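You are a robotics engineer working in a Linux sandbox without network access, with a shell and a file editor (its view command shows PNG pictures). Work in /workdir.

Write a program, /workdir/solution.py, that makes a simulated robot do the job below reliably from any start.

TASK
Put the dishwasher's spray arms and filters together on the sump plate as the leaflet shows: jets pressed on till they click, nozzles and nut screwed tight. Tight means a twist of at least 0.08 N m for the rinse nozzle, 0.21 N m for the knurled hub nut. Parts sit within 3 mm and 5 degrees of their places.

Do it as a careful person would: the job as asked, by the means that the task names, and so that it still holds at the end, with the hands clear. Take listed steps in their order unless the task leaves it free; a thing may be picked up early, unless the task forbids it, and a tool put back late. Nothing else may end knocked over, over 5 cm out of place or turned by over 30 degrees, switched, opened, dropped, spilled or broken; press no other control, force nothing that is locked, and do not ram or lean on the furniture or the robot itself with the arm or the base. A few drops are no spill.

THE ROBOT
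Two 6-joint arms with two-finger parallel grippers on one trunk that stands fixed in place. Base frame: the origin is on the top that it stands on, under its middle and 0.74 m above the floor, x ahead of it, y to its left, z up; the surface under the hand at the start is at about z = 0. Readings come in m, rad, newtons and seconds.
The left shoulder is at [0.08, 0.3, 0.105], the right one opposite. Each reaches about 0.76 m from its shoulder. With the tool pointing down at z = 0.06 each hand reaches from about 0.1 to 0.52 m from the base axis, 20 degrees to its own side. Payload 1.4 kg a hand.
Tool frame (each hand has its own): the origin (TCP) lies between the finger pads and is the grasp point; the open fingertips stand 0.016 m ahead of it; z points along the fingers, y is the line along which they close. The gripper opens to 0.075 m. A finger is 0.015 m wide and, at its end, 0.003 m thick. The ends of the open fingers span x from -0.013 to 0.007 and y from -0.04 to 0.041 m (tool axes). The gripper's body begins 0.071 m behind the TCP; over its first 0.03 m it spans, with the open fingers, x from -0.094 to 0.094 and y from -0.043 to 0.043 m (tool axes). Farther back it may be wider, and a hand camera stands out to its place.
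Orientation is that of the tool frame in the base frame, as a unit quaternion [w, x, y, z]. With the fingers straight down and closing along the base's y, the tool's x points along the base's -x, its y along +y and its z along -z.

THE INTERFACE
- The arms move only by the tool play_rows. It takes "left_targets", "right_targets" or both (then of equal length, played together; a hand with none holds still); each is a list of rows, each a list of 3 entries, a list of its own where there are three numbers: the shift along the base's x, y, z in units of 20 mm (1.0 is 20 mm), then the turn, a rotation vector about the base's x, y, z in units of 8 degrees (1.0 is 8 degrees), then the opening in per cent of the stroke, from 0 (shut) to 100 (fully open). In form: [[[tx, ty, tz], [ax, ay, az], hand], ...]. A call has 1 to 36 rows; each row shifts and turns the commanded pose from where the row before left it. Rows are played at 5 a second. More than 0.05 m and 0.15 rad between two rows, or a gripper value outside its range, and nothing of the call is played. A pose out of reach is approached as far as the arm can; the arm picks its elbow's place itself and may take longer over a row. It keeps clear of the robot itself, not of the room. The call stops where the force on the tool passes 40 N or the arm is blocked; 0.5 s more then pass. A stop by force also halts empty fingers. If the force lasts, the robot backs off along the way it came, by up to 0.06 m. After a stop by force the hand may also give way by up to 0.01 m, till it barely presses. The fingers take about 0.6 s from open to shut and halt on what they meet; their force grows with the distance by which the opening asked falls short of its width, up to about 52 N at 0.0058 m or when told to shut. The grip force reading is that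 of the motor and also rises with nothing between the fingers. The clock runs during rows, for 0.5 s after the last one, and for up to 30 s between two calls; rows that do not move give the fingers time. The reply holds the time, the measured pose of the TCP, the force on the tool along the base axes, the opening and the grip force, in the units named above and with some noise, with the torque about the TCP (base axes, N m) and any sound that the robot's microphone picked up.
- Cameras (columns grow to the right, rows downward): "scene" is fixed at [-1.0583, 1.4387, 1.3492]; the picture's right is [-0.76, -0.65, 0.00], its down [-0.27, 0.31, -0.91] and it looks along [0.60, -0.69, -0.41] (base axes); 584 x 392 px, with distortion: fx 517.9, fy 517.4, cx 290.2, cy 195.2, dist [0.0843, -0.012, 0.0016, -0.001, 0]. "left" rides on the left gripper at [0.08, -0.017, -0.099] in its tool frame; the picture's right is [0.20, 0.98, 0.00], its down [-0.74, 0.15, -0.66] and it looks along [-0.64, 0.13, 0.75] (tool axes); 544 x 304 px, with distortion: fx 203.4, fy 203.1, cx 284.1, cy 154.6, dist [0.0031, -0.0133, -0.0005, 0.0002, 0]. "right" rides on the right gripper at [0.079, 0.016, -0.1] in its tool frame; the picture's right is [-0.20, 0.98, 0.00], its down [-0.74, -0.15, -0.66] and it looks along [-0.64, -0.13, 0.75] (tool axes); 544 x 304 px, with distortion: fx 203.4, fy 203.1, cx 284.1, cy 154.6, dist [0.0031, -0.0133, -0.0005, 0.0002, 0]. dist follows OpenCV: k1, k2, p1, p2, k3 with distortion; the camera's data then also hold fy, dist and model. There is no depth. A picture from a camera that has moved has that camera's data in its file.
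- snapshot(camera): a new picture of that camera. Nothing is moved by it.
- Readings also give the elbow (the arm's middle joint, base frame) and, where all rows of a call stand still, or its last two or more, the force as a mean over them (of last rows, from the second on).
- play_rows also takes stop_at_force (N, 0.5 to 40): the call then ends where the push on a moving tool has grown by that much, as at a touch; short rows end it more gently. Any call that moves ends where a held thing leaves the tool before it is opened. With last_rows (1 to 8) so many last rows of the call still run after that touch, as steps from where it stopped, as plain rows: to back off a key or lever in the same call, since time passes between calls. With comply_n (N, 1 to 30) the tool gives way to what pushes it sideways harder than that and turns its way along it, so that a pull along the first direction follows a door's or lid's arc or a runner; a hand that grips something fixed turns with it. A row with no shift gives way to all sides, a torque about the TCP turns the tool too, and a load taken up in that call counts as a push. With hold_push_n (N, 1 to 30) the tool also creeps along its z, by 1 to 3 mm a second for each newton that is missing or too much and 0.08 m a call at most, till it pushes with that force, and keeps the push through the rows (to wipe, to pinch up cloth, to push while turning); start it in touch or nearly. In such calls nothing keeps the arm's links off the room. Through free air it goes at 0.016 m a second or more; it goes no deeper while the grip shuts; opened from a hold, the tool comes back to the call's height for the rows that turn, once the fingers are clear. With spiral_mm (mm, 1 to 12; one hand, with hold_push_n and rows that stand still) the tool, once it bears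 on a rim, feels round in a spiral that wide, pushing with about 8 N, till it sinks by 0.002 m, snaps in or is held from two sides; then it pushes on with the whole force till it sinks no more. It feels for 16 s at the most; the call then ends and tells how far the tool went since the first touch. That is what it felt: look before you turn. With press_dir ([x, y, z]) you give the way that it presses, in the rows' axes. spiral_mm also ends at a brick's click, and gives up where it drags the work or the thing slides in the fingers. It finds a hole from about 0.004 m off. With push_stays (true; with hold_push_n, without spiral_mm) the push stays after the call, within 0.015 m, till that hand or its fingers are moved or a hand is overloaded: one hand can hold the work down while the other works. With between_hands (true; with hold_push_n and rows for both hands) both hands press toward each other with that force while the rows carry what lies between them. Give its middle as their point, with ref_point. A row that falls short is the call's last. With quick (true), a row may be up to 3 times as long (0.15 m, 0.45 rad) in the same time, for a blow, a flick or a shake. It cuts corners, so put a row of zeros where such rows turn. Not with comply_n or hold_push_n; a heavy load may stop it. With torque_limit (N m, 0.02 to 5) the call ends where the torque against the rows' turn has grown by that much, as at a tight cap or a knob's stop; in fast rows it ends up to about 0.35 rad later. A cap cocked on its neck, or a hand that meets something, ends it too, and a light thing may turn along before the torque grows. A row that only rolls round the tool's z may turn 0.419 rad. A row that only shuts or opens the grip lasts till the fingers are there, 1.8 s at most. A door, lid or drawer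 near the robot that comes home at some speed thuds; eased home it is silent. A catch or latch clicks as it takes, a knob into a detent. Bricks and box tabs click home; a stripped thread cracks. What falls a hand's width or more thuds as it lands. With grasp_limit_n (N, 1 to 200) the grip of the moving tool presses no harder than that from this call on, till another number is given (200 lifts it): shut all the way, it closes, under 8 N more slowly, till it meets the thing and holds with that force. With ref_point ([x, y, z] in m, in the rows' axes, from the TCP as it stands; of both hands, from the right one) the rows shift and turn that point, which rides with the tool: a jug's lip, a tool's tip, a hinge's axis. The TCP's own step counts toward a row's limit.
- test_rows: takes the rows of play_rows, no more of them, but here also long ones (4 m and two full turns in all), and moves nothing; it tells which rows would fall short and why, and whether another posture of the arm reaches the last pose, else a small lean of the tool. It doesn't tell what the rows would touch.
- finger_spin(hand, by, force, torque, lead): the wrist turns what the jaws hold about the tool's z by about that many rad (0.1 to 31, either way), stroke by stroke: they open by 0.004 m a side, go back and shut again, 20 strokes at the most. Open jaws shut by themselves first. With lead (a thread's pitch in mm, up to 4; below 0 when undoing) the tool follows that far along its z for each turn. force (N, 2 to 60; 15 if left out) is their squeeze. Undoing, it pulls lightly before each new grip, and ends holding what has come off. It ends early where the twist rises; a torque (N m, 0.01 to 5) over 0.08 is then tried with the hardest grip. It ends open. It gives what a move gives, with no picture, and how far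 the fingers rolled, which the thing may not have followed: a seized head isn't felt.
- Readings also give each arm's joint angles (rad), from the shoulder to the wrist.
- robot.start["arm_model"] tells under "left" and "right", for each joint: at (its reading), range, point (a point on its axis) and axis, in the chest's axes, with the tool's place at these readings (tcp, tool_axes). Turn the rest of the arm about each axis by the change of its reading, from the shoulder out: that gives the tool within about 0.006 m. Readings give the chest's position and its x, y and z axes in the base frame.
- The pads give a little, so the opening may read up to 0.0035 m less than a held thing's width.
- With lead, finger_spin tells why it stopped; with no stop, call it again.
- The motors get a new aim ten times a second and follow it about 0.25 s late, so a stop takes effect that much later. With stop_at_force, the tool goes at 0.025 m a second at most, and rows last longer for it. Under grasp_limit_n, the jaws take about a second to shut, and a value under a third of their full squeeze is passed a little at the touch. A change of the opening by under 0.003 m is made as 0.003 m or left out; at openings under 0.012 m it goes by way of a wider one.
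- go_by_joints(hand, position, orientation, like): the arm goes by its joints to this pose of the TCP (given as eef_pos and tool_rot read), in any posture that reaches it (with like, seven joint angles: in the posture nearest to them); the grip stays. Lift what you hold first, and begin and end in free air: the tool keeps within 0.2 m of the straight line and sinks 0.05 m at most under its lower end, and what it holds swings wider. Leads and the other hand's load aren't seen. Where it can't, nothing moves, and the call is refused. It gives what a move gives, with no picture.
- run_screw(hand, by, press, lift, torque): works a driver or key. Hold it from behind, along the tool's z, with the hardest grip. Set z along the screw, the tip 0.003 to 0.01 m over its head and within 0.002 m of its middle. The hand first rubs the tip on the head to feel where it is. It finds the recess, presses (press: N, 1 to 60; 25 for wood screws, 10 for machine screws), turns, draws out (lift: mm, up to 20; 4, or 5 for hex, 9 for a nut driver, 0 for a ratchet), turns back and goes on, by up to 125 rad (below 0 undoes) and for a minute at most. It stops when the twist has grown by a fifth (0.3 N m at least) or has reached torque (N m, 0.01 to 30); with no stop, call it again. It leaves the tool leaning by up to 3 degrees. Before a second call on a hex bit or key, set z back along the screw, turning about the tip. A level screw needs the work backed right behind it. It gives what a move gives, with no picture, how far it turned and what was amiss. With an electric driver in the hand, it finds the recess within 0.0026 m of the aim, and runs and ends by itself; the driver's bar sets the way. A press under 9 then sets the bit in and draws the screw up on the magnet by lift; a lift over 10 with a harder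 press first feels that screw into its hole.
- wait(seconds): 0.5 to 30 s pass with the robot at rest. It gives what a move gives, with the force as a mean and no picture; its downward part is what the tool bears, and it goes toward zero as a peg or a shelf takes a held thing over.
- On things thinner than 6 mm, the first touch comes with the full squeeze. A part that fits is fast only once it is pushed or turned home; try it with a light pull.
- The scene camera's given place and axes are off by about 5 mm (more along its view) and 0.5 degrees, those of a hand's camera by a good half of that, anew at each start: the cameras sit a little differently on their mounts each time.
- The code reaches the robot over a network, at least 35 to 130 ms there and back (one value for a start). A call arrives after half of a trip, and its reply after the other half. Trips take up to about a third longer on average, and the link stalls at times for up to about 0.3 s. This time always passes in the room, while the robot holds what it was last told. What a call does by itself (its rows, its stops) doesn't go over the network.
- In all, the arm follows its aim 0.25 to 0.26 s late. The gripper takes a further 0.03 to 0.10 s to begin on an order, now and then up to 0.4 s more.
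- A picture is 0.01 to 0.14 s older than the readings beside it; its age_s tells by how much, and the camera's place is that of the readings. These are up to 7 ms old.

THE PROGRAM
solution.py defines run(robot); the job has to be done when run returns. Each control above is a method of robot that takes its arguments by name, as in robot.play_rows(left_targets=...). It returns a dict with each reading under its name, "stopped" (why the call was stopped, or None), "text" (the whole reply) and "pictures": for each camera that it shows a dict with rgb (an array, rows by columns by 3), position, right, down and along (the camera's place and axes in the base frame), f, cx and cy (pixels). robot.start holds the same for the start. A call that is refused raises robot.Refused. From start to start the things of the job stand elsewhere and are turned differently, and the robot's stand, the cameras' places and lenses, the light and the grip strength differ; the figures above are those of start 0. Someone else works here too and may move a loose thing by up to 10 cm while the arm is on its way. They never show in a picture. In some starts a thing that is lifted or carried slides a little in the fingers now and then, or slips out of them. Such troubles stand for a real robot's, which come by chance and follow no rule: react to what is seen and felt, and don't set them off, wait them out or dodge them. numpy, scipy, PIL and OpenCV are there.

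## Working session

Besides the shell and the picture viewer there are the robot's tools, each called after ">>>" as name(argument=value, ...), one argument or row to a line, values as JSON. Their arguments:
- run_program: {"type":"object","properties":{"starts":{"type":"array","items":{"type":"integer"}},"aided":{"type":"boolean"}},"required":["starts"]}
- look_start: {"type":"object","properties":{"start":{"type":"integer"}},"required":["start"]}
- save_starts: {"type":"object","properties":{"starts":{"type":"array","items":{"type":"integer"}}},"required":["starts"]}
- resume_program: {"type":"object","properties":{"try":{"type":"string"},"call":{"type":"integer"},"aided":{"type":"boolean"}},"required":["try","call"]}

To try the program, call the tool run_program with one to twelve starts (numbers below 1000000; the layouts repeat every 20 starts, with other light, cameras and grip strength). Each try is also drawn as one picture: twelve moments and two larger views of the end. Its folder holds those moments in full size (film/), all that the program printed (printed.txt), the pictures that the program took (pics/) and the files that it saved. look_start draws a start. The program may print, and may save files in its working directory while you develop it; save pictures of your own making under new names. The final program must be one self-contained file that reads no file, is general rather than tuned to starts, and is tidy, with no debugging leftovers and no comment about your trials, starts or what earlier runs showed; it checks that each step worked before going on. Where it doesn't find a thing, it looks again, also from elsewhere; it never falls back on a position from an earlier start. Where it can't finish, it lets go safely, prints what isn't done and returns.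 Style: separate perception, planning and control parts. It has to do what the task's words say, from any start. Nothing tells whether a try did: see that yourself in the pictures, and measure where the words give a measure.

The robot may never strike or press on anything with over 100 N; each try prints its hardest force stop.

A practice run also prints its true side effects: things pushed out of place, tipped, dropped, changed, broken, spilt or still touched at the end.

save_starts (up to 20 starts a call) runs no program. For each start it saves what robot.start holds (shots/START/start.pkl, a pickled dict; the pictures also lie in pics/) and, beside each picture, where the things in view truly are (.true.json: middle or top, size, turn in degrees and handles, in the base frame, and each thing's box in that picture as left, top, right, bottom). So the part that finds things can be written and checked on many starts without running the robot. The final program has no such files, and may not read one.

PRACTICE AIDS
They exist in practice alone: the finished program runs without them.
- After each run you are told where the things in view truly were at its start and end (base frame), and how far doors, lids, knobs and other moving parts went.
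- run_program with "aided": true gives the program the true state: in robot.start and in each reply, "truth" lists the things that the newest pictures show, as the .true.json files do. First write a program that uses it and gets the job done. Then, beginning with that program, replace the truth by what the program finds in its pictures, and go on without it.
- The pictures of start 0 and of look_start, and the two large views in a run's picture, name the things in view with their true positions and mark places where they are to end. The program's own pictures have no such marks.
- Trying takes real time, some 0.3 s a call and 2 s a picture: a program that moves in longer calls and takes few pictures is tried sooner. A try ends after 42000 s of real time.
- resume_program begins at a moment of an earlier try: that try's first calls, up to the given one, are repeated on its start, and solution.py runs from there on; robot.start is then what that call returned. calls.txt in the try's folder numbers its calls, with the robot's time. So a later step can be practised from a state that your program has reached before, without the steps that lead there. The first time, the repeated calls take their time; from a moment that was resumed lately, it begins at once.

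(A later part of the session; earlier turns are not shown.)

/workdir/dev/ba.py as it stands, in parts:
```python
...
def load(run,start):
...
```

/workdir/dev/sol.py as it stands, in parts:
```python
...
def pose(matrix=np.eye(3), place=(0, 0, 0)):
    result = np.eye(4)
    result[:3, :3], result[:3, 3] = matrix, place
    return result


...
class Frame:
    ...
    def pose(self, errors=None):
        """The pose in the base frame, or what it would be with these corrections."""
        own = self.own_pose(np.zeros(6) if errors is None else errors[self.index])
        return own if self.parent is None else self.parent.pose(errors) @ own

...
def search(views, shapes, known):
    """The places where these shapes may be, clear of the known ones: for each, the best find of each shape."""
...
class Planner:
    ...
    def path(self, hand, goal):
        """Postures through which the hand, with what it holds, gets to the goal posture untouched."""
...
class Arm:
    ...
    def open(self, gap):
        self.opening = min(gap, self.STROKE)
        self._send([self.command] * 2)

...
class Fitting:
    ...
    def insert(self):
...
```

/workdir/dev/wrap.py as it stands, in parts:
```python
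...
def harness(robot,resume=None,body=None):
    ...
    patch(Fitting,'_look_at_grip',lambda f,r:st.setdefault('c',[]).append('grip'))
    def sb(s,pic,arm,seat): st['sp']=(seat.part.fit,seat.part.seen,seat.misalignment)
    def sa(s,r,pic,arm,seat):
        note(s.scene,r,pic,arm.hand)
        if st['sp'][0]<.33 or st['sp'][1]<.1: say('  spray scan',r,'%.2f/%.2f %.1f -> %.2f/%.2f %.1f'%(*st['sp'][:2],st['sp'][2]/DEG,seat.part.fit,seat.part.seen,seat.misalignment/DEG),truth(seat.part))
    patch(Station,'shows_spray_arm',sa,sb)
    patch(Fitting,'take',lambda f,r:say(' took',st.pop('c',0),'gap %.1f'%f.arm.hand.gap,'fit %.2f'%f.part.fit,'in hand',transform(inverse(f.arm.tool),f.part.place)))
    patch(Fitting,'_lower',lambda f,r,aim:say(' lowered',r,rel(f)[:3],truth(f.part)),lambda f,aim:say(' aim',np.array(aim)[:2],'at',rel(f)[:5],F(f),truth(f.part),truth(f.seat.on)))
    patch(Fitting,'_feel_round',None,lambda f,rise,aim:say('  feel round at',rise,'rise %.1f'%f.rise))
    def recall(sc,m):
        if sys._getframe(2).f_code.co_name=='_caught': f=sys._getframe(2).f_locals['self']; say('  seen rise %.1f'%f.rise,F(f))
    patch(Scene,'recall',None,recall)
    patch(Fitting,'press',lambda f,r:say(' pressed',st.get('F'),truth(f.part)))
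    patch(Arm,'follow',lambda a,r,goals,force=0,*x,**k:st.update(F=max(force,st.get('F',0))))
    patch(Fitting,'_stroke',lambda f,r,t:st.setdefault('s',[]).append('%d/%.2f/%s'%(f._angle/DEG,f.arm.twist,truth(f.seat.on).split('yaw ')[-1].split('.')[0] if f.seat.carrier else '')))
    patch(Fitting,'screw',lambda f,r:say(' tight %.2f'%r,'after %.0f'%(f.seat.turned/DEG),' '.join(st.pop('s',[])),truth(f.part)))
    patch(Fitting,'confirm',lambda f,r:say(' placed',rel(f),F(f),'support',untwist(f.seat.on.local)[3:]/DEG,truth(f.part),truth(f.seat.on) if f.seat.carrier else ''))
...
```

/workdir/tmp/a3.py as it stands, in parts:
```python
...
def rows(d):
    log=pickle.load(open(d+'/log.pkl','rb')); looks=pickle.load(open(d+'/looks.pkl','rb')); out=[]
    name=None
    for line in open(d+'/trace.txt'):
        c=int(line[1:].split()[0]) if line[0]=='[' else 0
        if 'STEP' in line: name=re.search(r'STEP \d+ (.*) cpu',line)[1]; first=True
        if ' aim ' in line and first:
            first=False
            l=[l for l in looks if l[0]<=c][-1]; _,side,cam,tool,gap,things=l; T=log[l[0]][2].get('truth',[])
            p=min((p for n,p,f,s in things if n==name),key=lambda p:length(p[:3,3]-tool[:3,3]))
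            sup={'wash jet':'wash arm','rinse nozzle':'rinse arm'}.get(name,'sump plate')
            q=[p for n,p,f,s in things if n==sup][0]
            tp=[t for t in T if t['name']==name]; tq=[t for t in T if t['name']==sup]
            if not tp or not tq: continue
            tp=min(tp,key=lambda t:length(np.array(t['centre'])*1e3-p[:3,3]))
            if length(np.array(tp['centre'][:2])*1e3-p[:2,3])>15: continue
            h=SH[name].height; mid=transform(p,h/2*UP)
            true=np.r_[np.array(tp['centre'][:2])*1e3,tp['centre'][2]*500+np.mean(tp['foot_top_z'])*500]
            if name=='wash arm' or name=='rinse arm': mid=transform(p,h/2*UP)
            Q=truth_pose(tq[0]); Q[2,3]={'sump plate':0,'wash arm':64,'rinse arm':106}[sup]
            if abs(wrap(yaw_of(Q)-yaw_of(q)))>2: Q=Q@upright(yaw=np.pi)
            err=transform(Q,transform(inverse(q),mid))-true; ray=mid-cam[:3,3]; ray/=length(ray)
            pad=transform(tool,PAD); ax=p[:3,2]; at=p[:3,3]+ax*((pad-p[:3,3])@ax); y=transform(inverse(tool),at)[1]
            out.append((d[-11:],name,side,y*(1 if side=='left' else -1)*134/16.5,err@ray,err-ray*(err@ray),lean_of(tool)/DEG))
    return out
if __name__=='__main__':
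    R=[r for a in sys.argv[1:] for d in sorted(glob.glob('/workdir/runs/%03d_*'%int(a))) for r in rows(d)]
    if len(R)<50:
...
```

>>> run_program(
  starts=[2,3,4,5,6,7,8,10],
  aided=true,
)

```text
start 2: the program ran to its end; ended at 450 s after 230 calls; force stops 0; side effects: none; picture: runs/022_start2/film.png
truly, at the start (base frame, m): sump plate middle [0.338, -0.08, 0.07], turned -95.0 degrees; filter cup middle [0.45, 0.295, 0.025], turned -90.0 degrees; filter cup middle [0.445, -0.385, 0.025], turned -90.0 degrees; overflow pipe middle [0.445, -0.452, 0.051], turned -90.0 degrees; bearing bush middle [0.388, 0.318, 0.01], turned -90.0 degrees; wash arm middle [0.35, 0.178, 0.017], turned 0.0 degrees; spacer sleeve middle [0.31, 0.223, 0.016], turned 85.0 degrees; rinse arm middle [0.35, -0.315, 0.015], turned 0.0 degrees; top collar middle [0.353, -0.372, 0.008], turned -25.0 degrees; knurled hub nut middle [0.36, -0.454, 0.012], turned -90.0 degrees; wash jet middle [0.242, 0.32, 0.013], turned -90.0 degrees; wash jet middle [0.242, 0.265, 0.013], turned -90.0 degrees; wash jet middle [0.288, 0.32, 0.013], turned -90.0 degrees; wash jet middle [0.288, 0.265, 0.013], turned -90.0 degrees; wash jet middle [0.334, 0.32, 0.013], turned -90.0 degrees; wash jet middle [0.339, 0.289, 0.013], turned 82.0 degrees
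truly, at the end (base frame, m): sump plate middle [0.338, -0.08, 0.07], turned -95.0 degrees; filter cup middle [0.308, -0.005, 0.029], turned -84.0 degrees; filter cup middle [0.336, 0.043, 0.031], turned -149.0 degrees; overflow pipe middle [0.445, -0.452, 0.051], turned -90.0 degrees; wash arm middle [0.35, 0.178, 0.017], turned 0.0 degrees; spacer sleeve middle [0.31, 0.223, 0.016], turned 85.0 degrees; rinse arm middle [0.35, -0.315, 0.015], turned 0.0 degrees; top collar middle [0.353, -0.372, 0.008], turned -25.0 degrees; knurled hub nut middle [0.36, -0.454, 0.012], turned -90.0 degrees; wash jet middle [0.242, 0.32, 0.013], turned -90.0 degrees; wash jet middle [0.242, 0.265, 0.013], turned -90.0 degrees; wash jet middle [0.288, 0.32, 0.013], turned -90.0 degrees; wash jet middle [0.288, 0.265, 0.013], turned -90.0 degrees; wash jet middle [0.339, 0.289, 0.013], turned 82.0 degrees; rinse nozzle middle [0.245, -0.392, 0.013], turned -90.0 degrees; rinse nozzle middle [0.245, -0.452, 0.013], turned -90.0 degrees
Trying again, because the right arm stopped in row 18 (right hand): the held thing left the tool; the commanded pose is now the measured one.
Trying again, because the filter cup is not where it was.
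dev stop: not to be found: filter cup

start 3: the program ran to its end; ended at 1055 s after 725 calls; force stops 0; side effects: none; picture: runs/022_start3/film.png
truly, at the start (base frame, m): sump plate middle [0.332, -0.01, 0.07], turned -90.0 degrees; filter cup middle [0.45, 0.345, 0.025], turned -90.0 degrees; filter cup middle [0.445, -0.335, 0.025], turned -90.0 degrees; overflow pipe middle [0.445, -0.402, 0.051], turned -90.0 degrees; bearing bush middle [0.388, 0.368, 0.01], turned -90.0 degrees; wash arm middle [0.35, 0.228, 0.017], turned 0.0 degrees; spacer sleeve middle [0.386, 0.289, 0.016], turned 28.0 degrees; rinse arm middle [0.35, -0.265, 0.015], turned 0.0 degrees; top collar middle [0.36, -0.342, 0.008], turned -90.0 degrees; knurled hub nut middle [0.36, -0.404, 0.012], turned -90.0 degrees; wash jet middle [0.242, 0.37, 0.013], turned -90.0 degrees; wash jet middle [0.242, 0.315, 0.013], turned -90.0 degrees; wash jet middle [0.288, 0.37, 0.013], turned -90.0 degrees; wash jet middle [0.288, 0.315, 0.013], turned -90.0 degrees; wash jet middle [0.334, 0.37, 0.013], turned -90.0 degrees; wash jet middle [0.334, 0.315, 0.013], turned -90.0 degrees
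truly, at the end (base frame, m): sump plate middle [0.332, -0.01, 0.07], turned -90.0 degrees; filter cup middle [0.296, 0.061, 0.029], turned -102.0 degrees; filter cup middle [0.295, -0.082, 0.029], turned -89.0 degrees; overflow pipe middle [0.388, -0.143, 0.055], turned -51.0 degrees; wash arm middle [0.331, -0.011, 0.077], turned -92.0 degrees; spacer sleeve middle [0.331, -0.01, 0.094], turned -18.0 degrees; rinse arm middle [0.332, -0.01, 0.117], turned 33.0 degrees; top collar middle [0.36, -0.342, 0.008], turned -90.0 degrees; knurled hub nut middle [0.36, -0.404, 0.012], turned -90.0 degrees; wash jet middle [0.335, 0.1, 0.09], turned -125.0 degrees; wash jet middle [0.334, 0.067, 0.09], turned -135.0 degrees; wash jet middle [0.328, -0.121, 0.09], turned -174.0 degrees; wash jet middle [0.333, 0.034, 0.09], turned -123.0 degrees; wash jet middle [0.329, -0.088, 0.09], turned -149.0 degrees; wash jet middle [0.33, -0.055, 0.09], turned -138.0 degrees; rinse nozzle middle [0.245, -0.342, 0.013], turned -90.0 degrees
Trying again, because the right arm cannot reach far enough.
The rinse nozzle is tight at 0.25 N m.
Trying again, because there is no free way for the right hand.
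Trying again, because there is no free way for the right hand.
Trying again, because there is no free way for the right hand.
Trying again, because there is no free way for the right hand.
Stopped, because there is no free way for the right hand.
Not done: rinse nozzle, rinse nozzle, rinse nozzle, top collar, knurled hub nut

start 4: the program ran to its end; ended at 1063 s after 676 calls; force stops 0; side effects: none; picture: runs/022_start4/film.png
truly, at the start (base frame, m): sump plate middle [0.326, -0.013, 0.07], turned -91.0 degrees; filter cup middle [0.45, 0.345, 0.025], turned -90.0 degrees; filter cup middle [0.445, -0.335, 0.025], turned -90.0 degrees; overflow pipe middle [0.445, -0.402, 0.051], turned -90.0 degrees; bearing bush middle [0.388, 0.368, 0.01], turned -90.0 degrees; wash arm middle [0.35, 0.228, 0.017], turned 0.0 degrees; spacer sleeve middle [0.388, 0.308, 0.016], turned -90.0 degrees; rinse arm middle [0.35, -0.265, 0.015], turned 0.0 degrees; top collar middle [0.36, -0.342, 0.008], turned -90.0 degrees; knurled hub nut middle [0.36, -0.404, 0.012], turned -90.0 degrees; wash jet middle [0.242, 0.37, 0.013], turned -90.0 degrees; wash jet middle [0.242, 0.315, 0.013], turned -90.0 degrees; wash jet middle [0.288, 0.37, 0.013], turned -90.0 degrees; wash jet middle [0.288, 0.315, 0.013], turned -90.0 degrees; wash jet middle [0.334, 0.37, 0.013], turned -90.0 degrees; wash jet middle [0.303, 0.274, 0.013], turned 51.0 degrees
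truly, at the end (base frame, m): sump plate middle [0.326, -0.013, 0.07], turned -91.0 degrees; filter cup middle [0.292, 0.06, 0.029], turned -103.0 degrees; filter cup middle [0.288, -0.085, 0.029], turned -91.0 degrees; overflow pipe middle [0.38, -0.147, 0.055], turned -36.0 degrees; wash arm middle [0.325, -0.013, 0.077], turned -91.0 degrees; spacer sleeve middle [0.326, -0.013, 0.094], turned -135.0 degrees; rinse arm middle [0.326, -0.014, 0.117], turned 34.0 degrees; top collar middle [0.36, -0.342, 0.008], turned -90.0 degrees; knurled hub nut middle [0.36, -0.404, 0.012], turned -90.0 degrees; wash jet middle [0.324, -0.124, 0.09], turned 158.0 degrees; wash jet middle [0.326, 0.032, 0.09], turned -156.0 degrees; wash jet middle [0.324, -0.091, 0.09], turned -158.0 degrees; wash jet middle [0.327, 0.098, 0.09], turned -119.0 degrees; wash jet middle [0.325, -0.058, 0.09], turned -151.0 degrees; wash jet middle [0.326, 0.065, 0.09], turned 46.0 degrees; rinse nozzle middle [0.245, -0.342, 0.013], turned -90.0 degrees
The rinse nozzle is tight at 0.23 N m.
The rinse nozzle is tight at 0.24 N m.
Trying again, because no hand can bring a rinse nozzle to its seat.
Trying again, because no hand can bring a rinse nozzle to its seat.
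Trying again, because no hand can bring a rinse nozzle to its seat.
Trying again, because no hand can bring a rinse nozzle to its seat.
Stopped, because no hand can bring a rinse nozzle to its seat.
Not done: rinse nozzle, rinse nozzle, top collar, knurled hub nut

start 5: the program ran to its end; ended at 1141 s after 724 calls; force stops 0; side effects: none; picture: runs/022_start5/film.png
truly, at the start (base frame, m): sump plate middle [0.327, -0.015, 0.07], turned -88.0 degrees; filter cup middle [0.45, 0.345, 0.025], turned -90.0 degrees; filter cup middle [0.445, -0.335, 0.025], turned -90.0 degrees; overflow pipe middle [0.445, -0.402, 0.051], turned -90.0 degrees; bearing bush middle [0.388, 0.368, 0.01], turned -90.0 degrees; wash arm middle [0.35, 0.228, 0.017], turned 0.0 degrees; spacer sleeve middle [0.391, 0.319, 0.016], turned 135.0 degrees; rinse arm middle [0.35, -0.265, 0.015], turned 0.0 degrees; top collar middle [0.36, -0.342, 0.008], turned -90.0 degrees; knurled hub nut middle [0.36, -0.404, 0.012], turned -90.0 degrees; wash jet middle [0.242, 0.37, 0.013], turned -90.0 degrees; wash jet middle [0.242, 0.315, 0.013], turned -90.0 degrees; wash jet middle [0.288, 0.37, 0.013], turned -90.0 degrees; wash jet middle [0.288, 0.315, 0.013], turned -90.0 degrees; wash jet middle [0.334, 0.37, 0.013], turned -90.0 degrees; wash jet middle [0.334, 0.315, 0.013], turned -90.0 degrees
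truly, at the end (base frame, m): sump plate middle [0.327, -0.015, 0.07], turned -88.0 degrees; filter cup middle [0.288, 0.056, 0.029], turned -100.0 degrees; filter cup middle [0.293, -0.089, 0.029], turned -86.0 degrees; overflow pipe middle [0.388, -0.145, 0.055], turned -49.0 degrees; bearing bush middle [0.327, -0.015, 0.058], turned -136.0 degrees; wash arm middle [0.327, -0.015, 0.077], turned -89.0 degrees; spacer sleeve middle [0.328, -0.015, 0.094], turned 91.0 degrees; rinse arm middle [0.327, -0.015, 0.117], turned 34.0 degrees; top collar middle [0.36, -0.342, 0.008], turned -90.0 degrees; knurled hub nut middle [0.36, -0.404, 0.012], turned -90.0 degrees; wash jet middle [0.327, 0.03, 0.09], turned -171.0 degrees; wash jet middle [0.33, -0.126, 0.09], turned 177.0 degrees; wash jet middle [0.329, -0.093, 0.09], turned -168.0 degrees; wash jet middle [0.328, -0.06, 0.09], turned -128.0 degrees; wash jet middle [0.326, 0.063, 0.09], turned -145.0 degrees; wash jet middle [0.325, 0.096, 0.09], turned -147.0 degrees
The rinse nozzle is tight at 0.25 N m.
The rinse nozzle is tight at 0.25 N m.
Trying again, because no hand can bring a rinse nozzle to its seat.
Trying again, because no hand can bring a rinse nozzle to its seat.
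Trying again, because no hand can bring a rinse nozzle to its seat.
Trying again, because no hand can bring a rinse nozzle to its seat.
Stopped, because no hand can bring a rinse nozzle to its seat.
Not done: rinse nozzle, rinse nozzle, top collar, knurled hub nut

start 6: the program ran to its end; ended at 2326 s after 1444 calls; force stops 0; side effects: none; picture: runs/022_start6/film.png
truly, at the start (base frame, m): sump plate middle [0.335, 0.023, 0.07], turned -91.0 degrees; filter cup middle [0.45, 0.395, 0.025], turned -90.0 degrees; filter cup middle [0.445, -0.285, 0.025], turned -90.0 degrees; overflow pipe middle [0.445, -0.352, 0.051], turned -90.0 degrees; bearing bush middle [0.388, 0.418, 0.01], turned -90.0 degrees; wash arm middle [0.35, 0.278, 0.017], turned 0.0 degrees; spacer sleeve middle [0.388, 0.358, 0.016], turned -90.0 degrees; rinse arm middle [0.35, -0.215, 0.015], turned 0.0 degrees; top collar middle [0.36, -0.292, 0.008], turned -90.0 degrees; knurled hub nut middle [0.36, -0.354, 0.012], turned -90.0 degrees; wash jet middle [0.242, 0.42, 0.013], turned -90.0 degrees; wash jet middle [0.242, 0.365, 0.013], turned -90.0 degrees; wash jet middle [0.288, 0.42, 0.013], turned -90.0 degrees; wash jet middle [0.288, 0.365, 0.013], turned -90.0 degrees; wash jet middle [0.334, 0.42, 0.013], turned -90.0 degrees; wash jet middle [0.334, 0.365, 0.013], turned -90.0 degrees
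truly, at the end (base frame, m): sump plate middle [0.335, 0.023, 0.07], turned -91.0 degrees; filter cup middle [0.302, 0.096, 0.029], turned -103.0 degrees; filter cup middle [0.298, -0.048, 0.029], turned -91.0 degrees; overflow pipe middle [0.389, -0.11, 0.055], turned -55.0 degrees; bearing bush middle [0.335, 0.023, 0.058], turned -153.0 degrees; wash arm middle [0.336, 0.024, 0.077], turned -92.0 degrees; spacer sleeve middle [0.335, 0.023, 0.094], turned -150.0 degrees; rinse arm middle [0.335, 0.023, 0.117], turned 32.0 degrees; top collar middle [0.335, 0.023, 0.125], turned -46.0 degrees; knurled hub nut middle [0.335, 0.023, 0.137], turned 32.0 degrees; wash jet middle [0.34, 0.135, 0.09], turned -141.0 degrees; wash jet middle [0.332, -0.054, 0.09], turned 170.0 degrees; wash jet middle [0.331, -0.087, 0.09], turned 169.0 degrees; wash jet middle [0.334, -0.021, 0.09], turned -162.0 degrees; wash jet middle [0.339, 0.102, 0.09], turned -135.0 degrees; wash jet middle [0.338, 0.069, 0.09], turned -135.0 degrees
Trying again, because there is no free way for the right hand.
Trying again, because there is no free way for the right hand.
The rinse nozzle is tight at 0.26 N m.
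The rinse nozzle is tight at 0.24 N m.
The rinse nozzle is tight at 0.28 N m.
Trying again, because the rinse arm is not where it was.
The rinse nozzle is tight at 0.25 N m.
The knurled hub nut is tight at 0.57 N m.
Everything is fitted.

start 7: the program ran to its end; ended at 2342 s after 1553 calls; force stops 0; side effects: none; picture: runs/022_start7/film.png
truly, at the start (base frame, m): sump plate middle [0.327, -0.03, 0.07], turned -91.0 degrees; filter cup middle [0.45, 0.345, 0.025], turned -90.0 degrees; filter cup middle [0.445, -0.335, 0.025], turned -90.0 degrees; overflow pipe middle [0.445, -0.402, 0.051], turned -90.0 degrees; bearing bush middle [0.388, 0.368, 0.01], turned -90.0 degrees; wash arm middle [0.35, 0.228, 0.017], turned 0.0 degrees; spacer sleeve middle [0.393, 0.32, 0.016], turned -75.0 degrees; rinse arm middle [0.35, -0.265, 0.015], turned 0.0 degrees; top collar middle [0.36, -0.342, 0.008], turned -90.0 degrees; knurled hub nut middle [0.36, -0.404, 0.012], turned -90.0 degrees; wash jet middle [0.242, 0.37, 0.013], turned -90.0 degrees; wash jet middle [0.242, 0.315, 0.013], turned -90.0 degrees; wash jet middle [0.288, 0.37, 0.013], turned -90.0 degrees; wash jet middle [0.288, 0.315, 0.013], turned -90.0 degrees; wash jet middle [0.334, 0.37, 0.013], turned -90.0 degrees; wash jet middle [0.336, 0.285, 0.013], turned -148.0 degrees
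truly, at the end (base frame, m): sump plate middle [0.327, -0.03, 0.07], turned -91.0 degrees; filter cup middle [0.29, -0.101, 0.029], turned -164.0 degrees; filter cup middle [0.292, 0.042, 0.029], turned -30.0 degrees; overflow pipe middle [0.382, -0.163, 0.055], turned -47.0 degrees; wash arm middle [0.327, -0.03, 0.077], turned -90.0 degrees; spacer sleeve middle [0.327, -0.03, 0.094], turned -120.0 degrees; rinse arm middle [0.327, -0.03, 0.117], turned 32.0 degrees; top collar middle [0.326, -0.03, 0.125], turned -46.0 degrees; knurled hub nut middle [0.327, -0.03, 0.137], turned 22.0 degrees; wash jet middle [0.327, 0.015, 0.09], turned -159.0 degrees; wash jet middle [0.327, 0.048, 0.09], turned -163.0 degrees; wash jet middle [0.328, 0.081, 0.09], turned 156.0 degrees; rinse nozzle middle [0.416, 0.026, 0.128], turned 77.0 degrees; rinse nozzle middle [0.278, -0.061, 0.128], turned 64.0 degrees; rinse nozzle middle [0.376, 0.0, 0.128], turned 14.0 degrees; rinse nozzle middle [0.237, -0.087, 0.128], turned 17.0 degrees
Trying again, because the right arm stopped in row 4 (right hand): the held thing left the tool; the commanded pose is now the measured one.
The rinse nozzle is tight at 0.24 N m.
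The rinse nozzle is tight at 0.23 N m.
The rinse nozzle is tight at 0.31 N m.
The rinse nozzle is tight at 0.42 N m.
Trying again, because the knurled hub nut is not where it was.
The knurled hub nut is tight at 0.46 N m.
Everything is fitted.

start 8: the program ran to its end; ended at 1873 s after 1070 calls; force stops 0; side effects: none; picture: runs/022_start8/film.png
truly, at the start (base frame, m): sump plate middle [0.333, 0.045, 0.07], turned -88.0 degrees; filter cup middle [0.45, 0.395, 0.025], turned -90.0 degrees; filter cup middle [0.445, -0.285, 0.025], turned -90.0 degrees; overflow pipe middle [0.445, -0.352, 0.051], turned -90.0 degrees; bearing bush middle [0.388, 0.418, 0.01], turned -90.0 degrees; wash arm middle [0.35, 0.278, 0.017], turned 0.0 degrees; spacer sleeve middle [0.388, 0.358, 0.016], turned -90.0 degrees; rinse arm middle [0.35, -0.215, 0.015], turned 0.0 degrees; top collar middle [0.36, -0.292, 0.008], turned -90.0 degrees; knurled hub nut middle [0.36, -0.354, 0.012], turned -90.0 degrees; wash jet middle [0.288, 0.42, 0.013], turned -90.0 degrees; wash jet middle [0.288, 0.365, 0.013], turned -90.0 degrees; wash jet middle [0.334, 0.42, 0.013], turned -90.0 degrees; wash jet middle [0.334, 0.365, 0.013], turned -90.0 degrees; rinse nozzle middle [0.3, -0.292, 0.013], turned -90.0 degrees; rinse nozzle middle [0.3, -0.352, 0.013], turned -90.0 degrees
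truly, at the end (base frame, m): sump plate middle [0.333, 0.045, 0.07], turned -88.0 degrees; filter cup middle [0.295, 0.117, 0.029], turned -102.0 degrees; filter cup middle [0.298, -0.028, 0.029], turned -88.0 degrees; overflow pipe middle [0.393, -0.085, 0.055], turned -52.0 degrees; bearing bush middle [0.333, 0.046, 0.058], turned -150.0 degrees; wash arm middle [0.333, 0.045, 0.077], turned -89.0 degrees; spacer sleeve middle [0.333, 0.045, 0.094], turned -145.0 degrees; rinse arm middle [0.333, 0.045, 0.117], turned 35.0 degrees; top collar middle [0.333, 0.046, 0.125], turned -45.0 degrees; knurled hub nut middle [0.333, 0.045, 0.137], turned -13.0 degrees; wash jet middle [0.332, 0.123, 0.09], turned -139.0 degrees; wash jet middle [0.333, 0.09, 0.09], turned -143.0 degrees; wash jet middle [0.332, 0.156, 0.09], turned -128.0 degrees; wash jet middle [0.334, -0.033, 0.09], turned -163.0 degrees; wash jet middle [0.335, -0.066, 0.09], turned -163.0 degrees; rinse nozzle middle [0.42, 0.106, 0.128], turned 6.0 degrees
Trying again, because the left arm stopped in row 4 (left hand): the held thing left the tool; the commanded pose is now the measured one.
Trying again, because the right arm cannot reach far enough.
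The rinse nozzle is tight at 0.24 N m.
The rinse nozzle is tight at 0.30 N m.
The rinse nozzle is tight at 0.23 N m.
The rinse nozzle is tight at 0.31 N m.
The knurled hub nut is tight at 0.45 N m.
Everything is fitted.

start 10: the program ran to its end; ended at 522 s after 332 calls; force stops 0; side effects: none; picture: runs/022_start10/film.png
truly, at the start (base frame, m): sump plate middle [0.286, -0.155, 0.07], turned -92.0 degrees; filter cup middle [0.411, 0.202, 0.025], turned -91.0 degrees; filter cup middle [0.392, -0.478, 0.025], turned -91.0 degrees; overflow pipe middle [0.39, -0.545, 0.051], turned -91.0 degrees; bearing bush middle [0.349, 0.226, 0.01], turned -91.0 degrees; wash arm middle [0.308, 0.087, 0.017], turned -1.0 degrees; spacer sleeve middle [0.344, 0.147, 0.016], turned -76.0 degrees; rinse arm middle [0.298, -0.406, 0.015], turned -1.0 degrees; top collar middle [0.337, -0.501, 0.008], turned -174.0 degrees; knurled hub nut middle [0.305, -0.545, 0.012], turned -91.0 degrees; wash jet middle [0.203, 0.231, 0.013], turned -91.0 degrees; wash jet middle [0.202, 0.176, 0.013], turned -91.0 degrees; wash jet middle [0.249, 0.23, 0.013], turned -91.0 degrees; wash jet middle [0.248, 0.175, 0.013], turned -91.0 degrees; wash jet middle [0.295, 0.229, 0.013], turned -91.0 degrees; wash jet middle [0.294, 0.174, 0.013], turned -91.0 degrees
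truly, at the end (base frame, m): sump plate middle [0.286, -0.155, 0.07], turned -92.0 degrees; filter cup middle [0.248, -0.225, 0.029], turned -117.0 degrees; filter cup middle [0.252, -0.082, 0.029], turned -14.0 degrees; overflow pipe middle [0.339, -0.289, 0.055], turned -63.0 degrees; bearing bush middle [0.286, -0.154, 0.058], turned -155.0 degrees; wash arm middle [0.285, -0.155, 0.077], turned 92.0 degrees; spacer sleeve middle [0.344, 0.147, 0.016], turned -76.0 degrees; rinse arm middle [0.298, -0.406, 0.015], turned -1.0 degrees; top collar middle [0.337, -0.501, 0.008], turned -174.0 degrees; knurled hub nut middle [0.305, -0.545, 0.012], turned -91.0 degrees; wash jet middle [0.204, 0.231, 0.013], turned -91.0 degrees; wash jet middle [0.287, -0.199, 0.09], turned -148.0 degrees; wash jet middle [0.25, 0.23, 0.013], turned -91.0 degrees; wash jet middle [0.287, -0.232, 0.09], turned -146.0 degrees; wash jet middle [0.296, 0.229, 0.013], turned -91.0 degrees; wash jet middle [0.288, -0.265, 0.09], turned -138.0 degrees
Trying again, because there is no free way for the left hand.
Trying again, because there is no free way for the left hand.
Trying again, because there is no free way for the left hand.
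Trying again, because there is no free way for the left hand.
Stopped, because there is no free way for the left hand.
Not done: wash jet, wash jet, wash jet, spacer sleeve, rinse arm, rinse nozzle, rinse nozzle, rinse nozzle, rinse nozzle, top collar, knurled hub nut
```

```bash
cd /workdir && cat > tmp/tr.py <<'E'
"""tr.py run [starts]: the unusual lines of the traces"""
import sys,glob,re
run=int(sys.argv[1]); ds=sorted(glob.glob('/workdir/runs/%03d_*'%run),key=lambda d:int(d.split('start')[-1]))
for d in ds:
    s=d.split('start')[-1]
    if sys.argv[2:] and s not in sys.argv[2:]: continue
    print('== start',s); step=''; last=''; n=0; feel=0; aims=0; out=[]
    for l in open(d+'/trace.txt'):
        l=l.rstrip()
        m=re.search(r'STEP (\d+)',l)
        if m: step=m[1]; aims=0
        if ' aim ' in l: aims+=1
        if 'feel round' in l and step!='18': feel+=1
        key=re.sub(r'^\[.*?\]','',l)
        if re.search("TROUBLE|CRASH|STOP|thud|crack|lowered False|spray scan|reconsidered|'grip', 'grip'|END|inspected|nudged|identify [34] ",l) or 'robot:' in l and 'snap' not in l:
            if key==last: continue
            last=key; l=re.sub(r' +',' ',l); l=re.sub(r'; the commanded pose.*','',l); l=re.sub(r'\(true.*?yaw (\S+) tilt (\S+)\)',r'(y\1 t\2)',l); l=re.sub(r' \d+s\]',']',l)
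            print('s'+step,l[:135])
    print('   feels',feel)
E
python3 tmp/tr.py 22
```

```text
== start 2
s0 [53] robot: ['heard: thud', 'stopped in row 18 (right hand): the held thing left the tool
s0 [53] TROUBLE in go : the right arm stopped in row 18 (right hand): the held thing left the tool
s0 [67] identify 4 views: filter cup MISSING
s0 [75] identify 3 views: filter cup MISSING
s0 [90] identify 3 views: cup(451,297)
s1 [117] TROUBLE in _check_part : the filter cup is not where it was
s1 [129] identify 4 views: filter cup MISSING
s1 [136] identify 3 views: filter cup MISSING
s1 [230] STOP not to be found: filter cup
s1 [230] END cpu 105
   feels 0
== start 3
s [11] TROUBLE in go : there is no free way for the left hand
s3 [143] lowered False [ 1.16 -0.26 71.55] (y-153.0 t1)
s4 [183] took ['0.48/0.76', '0.47/0.76', 'grip', 'grip'] gap 37.4 fit 0.45 in hand [ 2.08 -0.09 18.18]
s6 [261] lowered False [-0.66 0.23 5.67] (y-135.0 t1)
s6 [273] lowered False [-0.75 0.07 5.05] (y-135.0 t1)
s6 [283] lowered False [-1.16 -1.54 5.01] (y-135.0 t1)
s7 [331] lowered False [-0.49 -1.98 3.1 ] (y-127.0 t1)
s7 [342] lowered False [1.06 0.32 2.35] (y-127.0 t0)
s7 [355] lowered False [-0.83 -1.86 3.05] (y-127.0 t1)
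s9 [433] lowered False [-1.02 -0.16 6.72] (y-149.0 t1)
s9 [446] lowered False [-2.45 -0.8 5.77] (y-149.0 t2)
s10 [518] nudged to 1.7 fit 0.47 (y-92.0 t0)
s10 [532] nudged to 1.1 fit 0.47 (y-91.0 t0)
s13 [654] TROUBLE in follow : the right arm cannot reach far enough
s14 [705] TROUBLE in go : there is no free way for the right hand
s14 [725] END cpu 146
   feels 10
== start 4
s [39] TROUBLE in go : there is no free way for the left hand
s [51] identify 3 views: noz(301,-343)
s10 [420] nudged to -0.9 fit 0.42 (y-90.0 t0)
s15 [675] TROUBLE in fill : no hand can bring a rinse nozzle to its seat
s15 [676] END cpu 130
   feels 1
== start 5
s [11] TROUBLE in go : there is no free way for the left hand
s3 [149] lowered False [ 1.58 -2.58 70.94] (y-135.0 t3)
s3 [158] lowered False [ 1.05 -0.74 70.82] (y-135.0 t2)
s3 [171] lowered False [ 1.24 -2.42 70.6 ] (y-135.0 t1)
s10 [451] nudged to -1.3 fit 0.53 (y-87.0 t0)
s11 [476] lowered False [ 1.45 -1.54 40.34] (y90.0 t2)
s12 [519] lowered False [-2.35 -0.54 16.34] (y37.0 t2)
s15 [723] TROUBLE in fill : no hand can bring a rinse nozzle to its seat
s15 [724] END cpu 137
   feels 6
== start 6
s [22] TROUBLE in go : there is no free way for the right hand
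s3 [153] lowered False [ 0.18 0. 71.69] (y-155.0 t1)
s8 [335] lowered False [-0.26 1.27 7.83] (y-128.0 t1)
s10 [440] nudged to -1.0 fit 0.47 (y-90.0 t0)
s13 [510] TROUBLE in go : there is no free way for the right hand
s15 [830] spray scan False 0.48/0.08 0.7 -> 0.20/0.08 -13.7 (y32.0 t3)
s16 [845] spray scan False 0.04/0.59 -13.7 -> 0.24/0.56 0.8 (y32.0 t3)
s16 [845] TROUBLE in insert : the rinse arm is not where it was
s17 [969] lowered False [ 0.14 1.24 19.54] (y-47.0 t0)
s17 [976] lowered False [ 1. 0.37 19.31] (y-47.0 t0)
s17 [986] lowered False [ 1.51 2.51 19.56] (y-46.0 t1)
s18 [1443] inspected [np.float64(0.1), np.float64(1.3)] 0.39 0.35 0.46 -0.03 0.46 0.63 0.65 0.54 0.44 0.14 0.29 0.46 0.44 0.35 0.33 0.28 0.
s18 [1444] END cpu 189
   feels 6
== start 7
s2 [110] reconsidered overflow pipe 0.39->0.50 [ 0.93 -0.15 -2.97 0.09 0.11 -0.01]
s9 [355] lowered False [-0.25 1.85 4.84] (y-162.0 t0)
s11 [438] lowered False [ 0.77 -2.91 40.43] (y-129.0 t2)
s12 [468] robot: ['stopped in row 4 (right hand): the held thing left the tool
s12 [468] TROUBLE in follow : the right arm stopped in row 4 (right hand): the held thing left the tool
s12 [481] identify 4 views: arm(341,-264)
s13 [534] lowered False [0.37 0.23 3.23]
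s13 [536] spray scan True 0.25/0.85 2.9 -> 0.27/0.85 2.8 (y32.0 t1)
s16 [846] spray scan True 0.08/0.49 0.3 -> 0.47/0.46 -4.5 (y34.0 t3)
s16 [846] reconsidered rinse nozzle 0.19->0.47 [ 0.34 -0.66 -1.9 -2.32 -1.36 -0.07]
s16 [863] lowered False [-1.5 -0.07 3.3 ]
s16 [965] nudged to 1.5 fit 0.35 (y32.0 t0)
s18 [990] TROUBLE in _check_part : the knurled hub nut is not where it was
s18 [1002] identify 4 views: nut(311,-376)
s18 [1552] inspected [np.float64(-0.8), np.float64(1.4)] 0.43 0.41 0.50 0.34 0.60 0.52 0.57 0.47 0.41 0.46 0.38 0.57 0.41 0.36 0.23 0.43 0.
s18 [1553] END cpu 183
   feels 5
== start 8
s3 [142] reconsidered bearing bush 0.04->0.40 [ 0.75 0.39 -2.77 0.62 -0.8 0.01]
s4 [169] robot: ['stopped in row 4 (left hand): the held thing left the tool
s4 [169] TROUBLE in follow : the left arm stopped in row 4 (left hand): the held thing left the tool
s4 [182] identify 4 views: arm(348,278)
s10 [436] nudged to -0.9 fit 0.51 (y-88.0 t0)
s12 [467] reconsidered rinse arm 0.24->0.38 [-0.56 -1.15 -0.02 -0.01 -0. -0.15]
s13 [559] TROUBLE in follow : the right arm cannot reach far enough
s15 [817] spray scan True 0.52/0.08 0.9 -> 0.57/0.08 0.9 (y35.0 t1)
s18 [1069] inspected [np.float64(-0.3), np.float64(0.3)] 0.10 0.37 0.41 0.13 0.48 0.29 0.29 0.27 0.60 0.58 0.60 0.51 0.42 0.29 0.37 0.30 0.
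s18 [1070] END cpu 174
   feels 2
== start 10
s5 [207] took ['0.47/1.00', '0.41/1.00', 'grip', 'grip'] gap 14.6 fit 0.32 in hand [ 3.54 0.03 16.31]
s8 [312] TROUBLE in go : there is no free way for the left hand
s8 [332] END cpu 90
   feels 1
```

```bash
cd /workdir && cat > tmp/a4.py <<'E'
import sys; sys.path.insert(0,'/workdir/dev')
from dbg import *
def show(run,s,a,b,name,near=None):
    log=pickle.load(open('/workdir/runs/%03d_start%d/log.pkl'%(run,s),'rb')); last=None
    for i in range(a,min(b,len(log))):
        n,k,r=log[i]; T=[t for t in r.get('truth',[]) if t['name']==name and (near is None or near(t))]
        side='left' if 'left_targets' in k or k.get('camera')=='left' else 'right'
        tr=[(np.array(t['centre'])*1e3,np.array(t['foot_top_z'])*1e3,t['yaw'],t['tilt']) for t in T]
        if near and (not tr or str(tr)==last): continue
        last=str(tr)
        print(i,n[:4],len(k.get(side+'_targets',[])),r.get('t'),np.array(r.get(side+'_eef_pos',[]))*1e3,r.get(side+'_finger_gap'),*[' '.join(map(str,x)) for x in tr])
    print()
show(22,2,50,55,'filter cup'); show(22,7,465,470,'rinse arm'); show(22,8,166,171,'wash arm')
odd=lambda t:t['tilt']>10 or (t['centre'][2]<.1 and t['centre'][1]>-.25)
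show(21,0,750,1100,'rinse nozzle',odd); show(21,1,712,1100,'rinse nozzle',odd); show(22,2,54,230,'filter cup',lambda t:t['tilt']>3)
E
python3 tmp/a4.py; python3 tmp/a3.py 22
```

```text
50 play 3 129.1 [ 444.7 -383.8   48.7] 0.0149 [450. 295.  25.] [ 4. 46.] -90.0 0 [ 445. -385.   25.] [ 4. 46.] -90.0 0
51 snap 0 None [] None [450. 295.  25.] [ 4. 46.] -90.0 0 [ 445. -385.   25.] [ 4. 46.] -90.0 0
52 play 4 130.9 [ 445.5 -384.    73.8] 0.0149 [450. 295.  25.] [ 4. 46.] -90.0 0 [ 446. -385.   49.] [28. 71.] -90.0 0
53 play 23 135.4 [310.   -1.  192.9] 0.0 [450. 295.  25.] [ 4. 46.] -90.0 0 [355.  44.  31.] [-3. 65.] -146.0 96
54 play 3 136.5 [310.1  -1.2 193.1] 0.0 [450. 295.  25.] [ 4. 46.] -90.0 0 [355.  50.  31.] [-1. 62.] -154.0 90

465 play 5 690.7 [ 347.8 -261.8   24.8] 0.0425 [ 350. -265.   15.] [ 4. 26.] 0.0 0
466 play 3 692.1 [ 347.7 -261.9   24.3] 0.0283 [ 350. -264.   15.] [ 4. 26.] 0.0 0
467 snap 0 None [] None [ 350. -264.   15.] [ 4. 26.] 0.0 0
468 play 4 693.9 [ 349.7 -260.7   55.5] 0.0 [ 347. -262.   15.] [ 4. 26.] 0.0 0
469 play 3 695.1 [ 349.6 -260.9   55.3] 0.0 [ 347. -262.   15.] [ 4. 26.] 0.0 0

166 play 5 289.5 [347.5 278.6  19. ] 0.0523 [350. 278.  17.] [ 4. 30.] 0.0 0
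167 play 3 290.9 [347.5 278.9  18.9] 0.0374 [350. 279.  17.] [ 4. 30.] 0.0 0
168 snap 0 None [] None [350. 279.  17.] [ 4. 30.] 0.0 0
169 play 4 292.9 [347.  279.9  47.9] 0.0 [348. 279.  17.] [ 4. 30.] -2.0 0
170 play 3 294.1 [346.9 279.8  47.8] 0.0 [348. 279.  17.] [ 4. 30.] -2.0 0

825 snap 0 None [] None [459. -51.   9.] [ 0. 17.] 63.0 90


54 play 3 136.5 [310.1  -1.2 193.1] 0.0 [355.  50.  31.] [-1. 62.] -154.0 90
100 play 18 226.9 [310.6   7.1  70.4] 0.0149 [336.  43.  31.] [ 6. 56.] -149.0 90

bearing bush     n  7 cue  -0.1+-0.2  along  -2.0+-1.2 max 3.8 corr 0.24
filter cup       n 15 cue  -0.2+-0.3  along  -0.2+-1.2 max 2.6 corr 0.51
knurled hub nut  n  3 cue  -0.1+-0.1  along  -1.9+-0.1 max 2.1 corr 0.80
overflow pipe    n  7 cue   0.5+-0.4  along   0.6+-1.2 max 2.9 corr 0.41
rinse arm        n  6 cue  -0.1+-0.6  along  -1.7+-1.1 max 3.7 corr 0.62
rinse nozzle     n  3 cue  -0.2+-0.3  along  -1.1+-0.6 max 1.9 corr 0.43
spacer sleeve    n  6 cue  -0.1+-0.2  along  -1.3+-0.7 max 2.3 corr -0.49
top collar       n  3 cue  -0.2+-0.2  along  -2.7+-0.5 max 3.4 corr -0.51
wash arm         n  7 cue  -1.1+-0.3  along  -1.3+-0.8 max 2.5 corr 0.02
wash jet         n 39 cue  -0.0+-0.2  along  -1.4+-1.0 max 3.9 corr 0.04
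```

```bash
cd /workdir && cat > tmp/a5.py <<'E'
import sys; sys.path.insert(0,'/workdir/tmp')
from a3 import *
for a in sys.argv[1:]:
  for d in sorted(glob.glob('/workdir/runs/%03d_*'%int(a))):
    R=rows(d)
    for side in ('left','right'):
        r=[x for x in R if x[2]==side]
        if r: print(d[-8:],side[0],'mean %5.1f sd %.1f'%(np.mean([x[4] for x in r]),np.std([x[4] for x in r])),' '.join('%s:%.1f'%(x[1].split()[-1][:2],x[4]) for x in r))
E
python3 tmp/a5.py 22; grep -h -B1 -A6 "STEP 3 " runs/022_start5/trace.txt | tail -4 | cut -c1-200;  sed -n '/STEP 3 /,/STEP 4/p' runs/022_start5/trace.txt | cut -c1-170 | tail -14; sed -n '/STEP 6 /,/STEP 7/p' runs/022_start3/trace.txt | cut -c1-190
```

```text
_start10 l mean  -1.2 sd 1.1 cu:-0.1 bu:-2.3
_start10 r mean  -1.0 sd 0.7 cu:-1.1 pi:-0.5 ar:-2.5 je:-1.2 je:-0.3 je:-0.4
2_start2 l mean   0.7 sd 0.0 cu:0.7
2_start3 l mean  -2.3 sd 0.7 cu:-1.8 bu:-2.3 ar:-2.2 je:-2.6 je:-2.5 je:-3.9 je:-1.8 je:-3.0 je:-1.9 sl:-1.5
2_start3 r mean  -0.5 sd 0.5 cu:-1.0 pi:0.2 ar:-0.6
2_start4 l mean  -0.8 sd 1.1 cu:0.8 bu:-2.2 ar:-1.4 je:-2.0 je:-1.1 je:-0.3 je:-2.0 je:0.7 je:0.2 sl:-1.1
2_start4 r mean   1.1 sd 1.4 cu:1.2 pi:2.9 ar:-0.6
2_start5 l mean  -1.3 sd 1.1 cu:1.0 bu:-1.7 ar:-0.7 je:-1.3 je:-2.2 je:0.1 je:-2.0 je:-2.6 je:-1.0 sl:-2.3
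2_start5 r mean  -0.5 sd 1.1 cu:0.3 pi:0.3 ar:-2.1
2_start6 l mean  -2.0 sd 0.9 cu:-2.6 bu:-3.8 ar:-1.4 je:-1.8 je:-1.7 je:-0.7 je:-2.8 je:-2.8 je:-0.7 sl:-1.6
2_start6 r mean  -1.7 sd 1.3 cu:0.2 pi:-0.8 ar:-3.7 co:-2.2 nu:-2.1
2_start7 l mean  -1.1 sd 0.9 cu:0.4 bu:-2.2 ar:-0.7 je:0.0 je:-1.4 je:-0.7 je:-2.0 je:-0.6 je:-2.1 sl:-1.5
2_start7 r mean  -1.3 sd 1.0 cu:-0.5 pi:0.1 ar:-1.8 co:-2.4 nu:-1.9
2_start8 l mean  -0.7 sd 0.7 cu:-1.4 bu:0.5 ar:0.1 je:-1.4 je:-1.7 je:-0.2 je:-0.9 je:-1.1 je:-1.1 sl:0.0 no:-0.8
2_start8 r mean  -0.8 sd 1.8 cu:1.5 pi:1.9 ar:-1.2 no:-0.4 no:-1.9 co:-3.4 nu:-1.8
[145 261s]  aim [0. 0.] at [ 0.26  0.01 90.31  0.01  0.08] fit 0.55/0.73 on 0.43/0.52 (true [328. -16.] z[140. 153.] yaw -135.0 tilt 1) (true [327. -15.] z[  0. 139.] yaw -88.0 tilt 0)
[148 266s]   feel round at 53.80000000000001 rise 70.6
[149 271s]  lowered False [ 1.58 -2.58 70.94] (true [330. -18.] z[121. 135.] yaw -135.0 tilt 3)
[154 277s]  aim [0. 0.] at [-0.11  0.18 90.29 -0.06  0.03] fit 0.56/0.73 on 0.43/0.51 (true [329. -15.] z[140. 153.] yaw -135.0 tilt 0) (true [327. -15.] z[  0. 139.] yaw -88.0 tilt 0)
[139 251s]  took ['0.49/1.00', '0.36/1.00', 'grip'] gap 30.7 fit 0.51 in hand [ 4.88 -0.03 15.98]
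[145 261s]  aim [0. 0.] at [ 0.26  0.01 90.31  0.01  0.08] fit 0.55/0.73 on 0.43/0.52 (true [328. -16.] z[140. 153.] yaw -135.0 tilt 1) (true [327. -15.] z[  0. 139.] yaw
[148 266s]   feel round at 53.80000000000001 rise 70.6
[149 271s]  lowered False [ 1.58 -2.58 70.94] (true [330. -18.] z[121. 135.] yaw -135.0 tilt 3)
[154 277s]  aim [0. 0.] at [-0.11  0.18 90.29 -0.06  0.03] fit 0.56/0.73 on 0.43/0.51 (true [329. -15.] z[140. 153.] yaw -135.0 tilt 0) (true [327. -15.] z[  0. 139.] yaw
[157 282s]   feel round at 53.80000000000001 rise 70.8
[158 288s]  lowered False [ 1.05 -0.74 70.82] (true [330. -16.] z[121. 134.] yaw -135.0 tilt 2)
[167 297s]  aim [ 1.42 -1.41] at [ 2.01 -1.66 90.84 -0.18 -0.07] fit 0.55/0.73 on 0.42/0.51 (true [330. -18.] z[141. 153.] yaw -135.0 tilt 0) (true [327. -15.] z[  0. 139
[170 303s]   feel round at 53.80000000000001 rise 70.9
[171 308s]  lowered False [ 1.24 -2.42 70.6 ] (true [329. -18.] z[121. 134.] yaw -135.0 tilt 1)
[180 317s]  aim [-1.42  1.41] at [-1.6   1.21 90.82 -0.09 -0.11] fit 0.54/0.73 on 0.43/0.52 (true [326. -14.] z[141. 154.] yaw -135.0 tilt 1) (true [327. -15.] z[  0. 139
[187 330s]  lowered True [-0.69  0.09 10.21] (true [327. -15.] z[61. 73.] yaw -135.0 tilt 0)
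[191 334s]  placed [  0.06   0.09   0.14  -0.42  -0.07 -59.17] fit 0.59/0.84 on 0.42/0.49 support [-0.02  0.02  2.75] (true [327. -15.] z[52. 64.] yaw -135.0 tilt 0) 
[191 334s] STEP 4 wash arm cpu 78
[238 376s] STEP 6 wash jet cpu 83
[238 376s]  plan left cost 3.5 lean 5 take 26 fit -17 from [240. 317.   4.]
[247 387s]  took ['0.59/1.00', '0.47/1.00', 'grip'] gap 14.4 fit 0.38 in hand [ 3.28  0.12 15.46]
[257 399s]  aim [0. 0.] at [ 0.12  1.03 12.05  0.14  0.21] fit 0.48/0.57 on 0.48/0.84 (true [335.  68.] z[ 91. 108.] yaw -135.0 tilt 1) (true [331. -10.] z[64. 90.] yaw -92.0 tilt 0)
[259 400s]   seen rise 9.4 fit 0.48/0.59 on 0.54/0.83
[259 400s]   feel round at 1.5 rise 5.2
[261 406s]   seen rise 9.4 fit 0.50/0.59 on 0.54/0.82
[261 406s]  lowered False [-0.66  0.23  5.67] (true [335.  68.] z[ 85. 102.] yaw -135.0 tilt 1)
[269 414s]  aim [0. 0.] at [ 0.16 -0.15 11.39  0.02 -0.16] fit 0.46/0.59 on 0.54/0.82 (true [334.  66.] z[ 91. 109.] yaw -135.0 tilt 1) (true [332. -11.] z[64. 90.] yaw -91.0 tilt 0)
[271 416s]   seen rise 9.4 fit 0.49/0.59 on 0.55/0.81
[271 416s]   feel round at 1.5 rise 4.9
[273 421s]   seen rise 9.4 fit 0.49/0.59 on 0.54/0.83
[273 421s]  lowered False [-0.75  0.07  5.05] (true [335.  66.] z[ 85. 102.] yaw -135.0 tilt 1)
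[279 427s]  aim [-0.54 -1.93] at [-0.49 -1.67 10.53  0.    0.26] fit 0.47/0.59 on 0.52/0.84 (true [336.  66.] z[ 90. 107.] yaw -135.0 tilt 1) (true [332. -11.] z[64. 90.] yaw -91.0 tilt 0)
[281 429s]   seen rise 9.7 fit 0.49/0.59 on 0.54/0.83
[281 429s]   feel round at 1.5 rise 5.1
[283 434s]   seen rise 9.6 fit 0.51/0.59 on 0.54/0.83
[283 434s]  lowered False [-1.16 -1.54  5.01] (true [337.  66.] z[ 85. 102.] yaw -135.0 tilt 1)
[292 443s]  aim [0.52 1.93] at [ 0.67  1.68 11.73 -0.05 -0.1 ] fit 0.50/0.59 on 0.49/0.81 (true [334.  68.] z[ 92. 109.] yaw -135.0 tilt 1) (true [332. -11.] z[64. 90.] yaw -92.0 tilt 0)
[294 445s]   seen rise 2.8 fit 0.52/0.59 on 0.52/0.81
[294 445s]  lowered True [ 1.57  2.95 -0.81] (true [333.  68.] z[79. 96.] yaw -135.0 tilt 1)
[299 450s]   robot: ['heard: snap']
[304 455s]  pressed 15 (true [335.  68.] z[81. 98.] yaw -135.0 tilt 1)
[308 459s]  placed [   0.36   -0.18    0.45   -0.24    0.49 -134.79] fit 0.54/1.00 on 0.54/0.82 support [-0.1  -0.01 87.92] (true [334.  68.] z[82. 99.] yaw -135.0 tilt 0) (true [331. -10.] 
[308 459s] STEP 7 wash jet cpu 94
```

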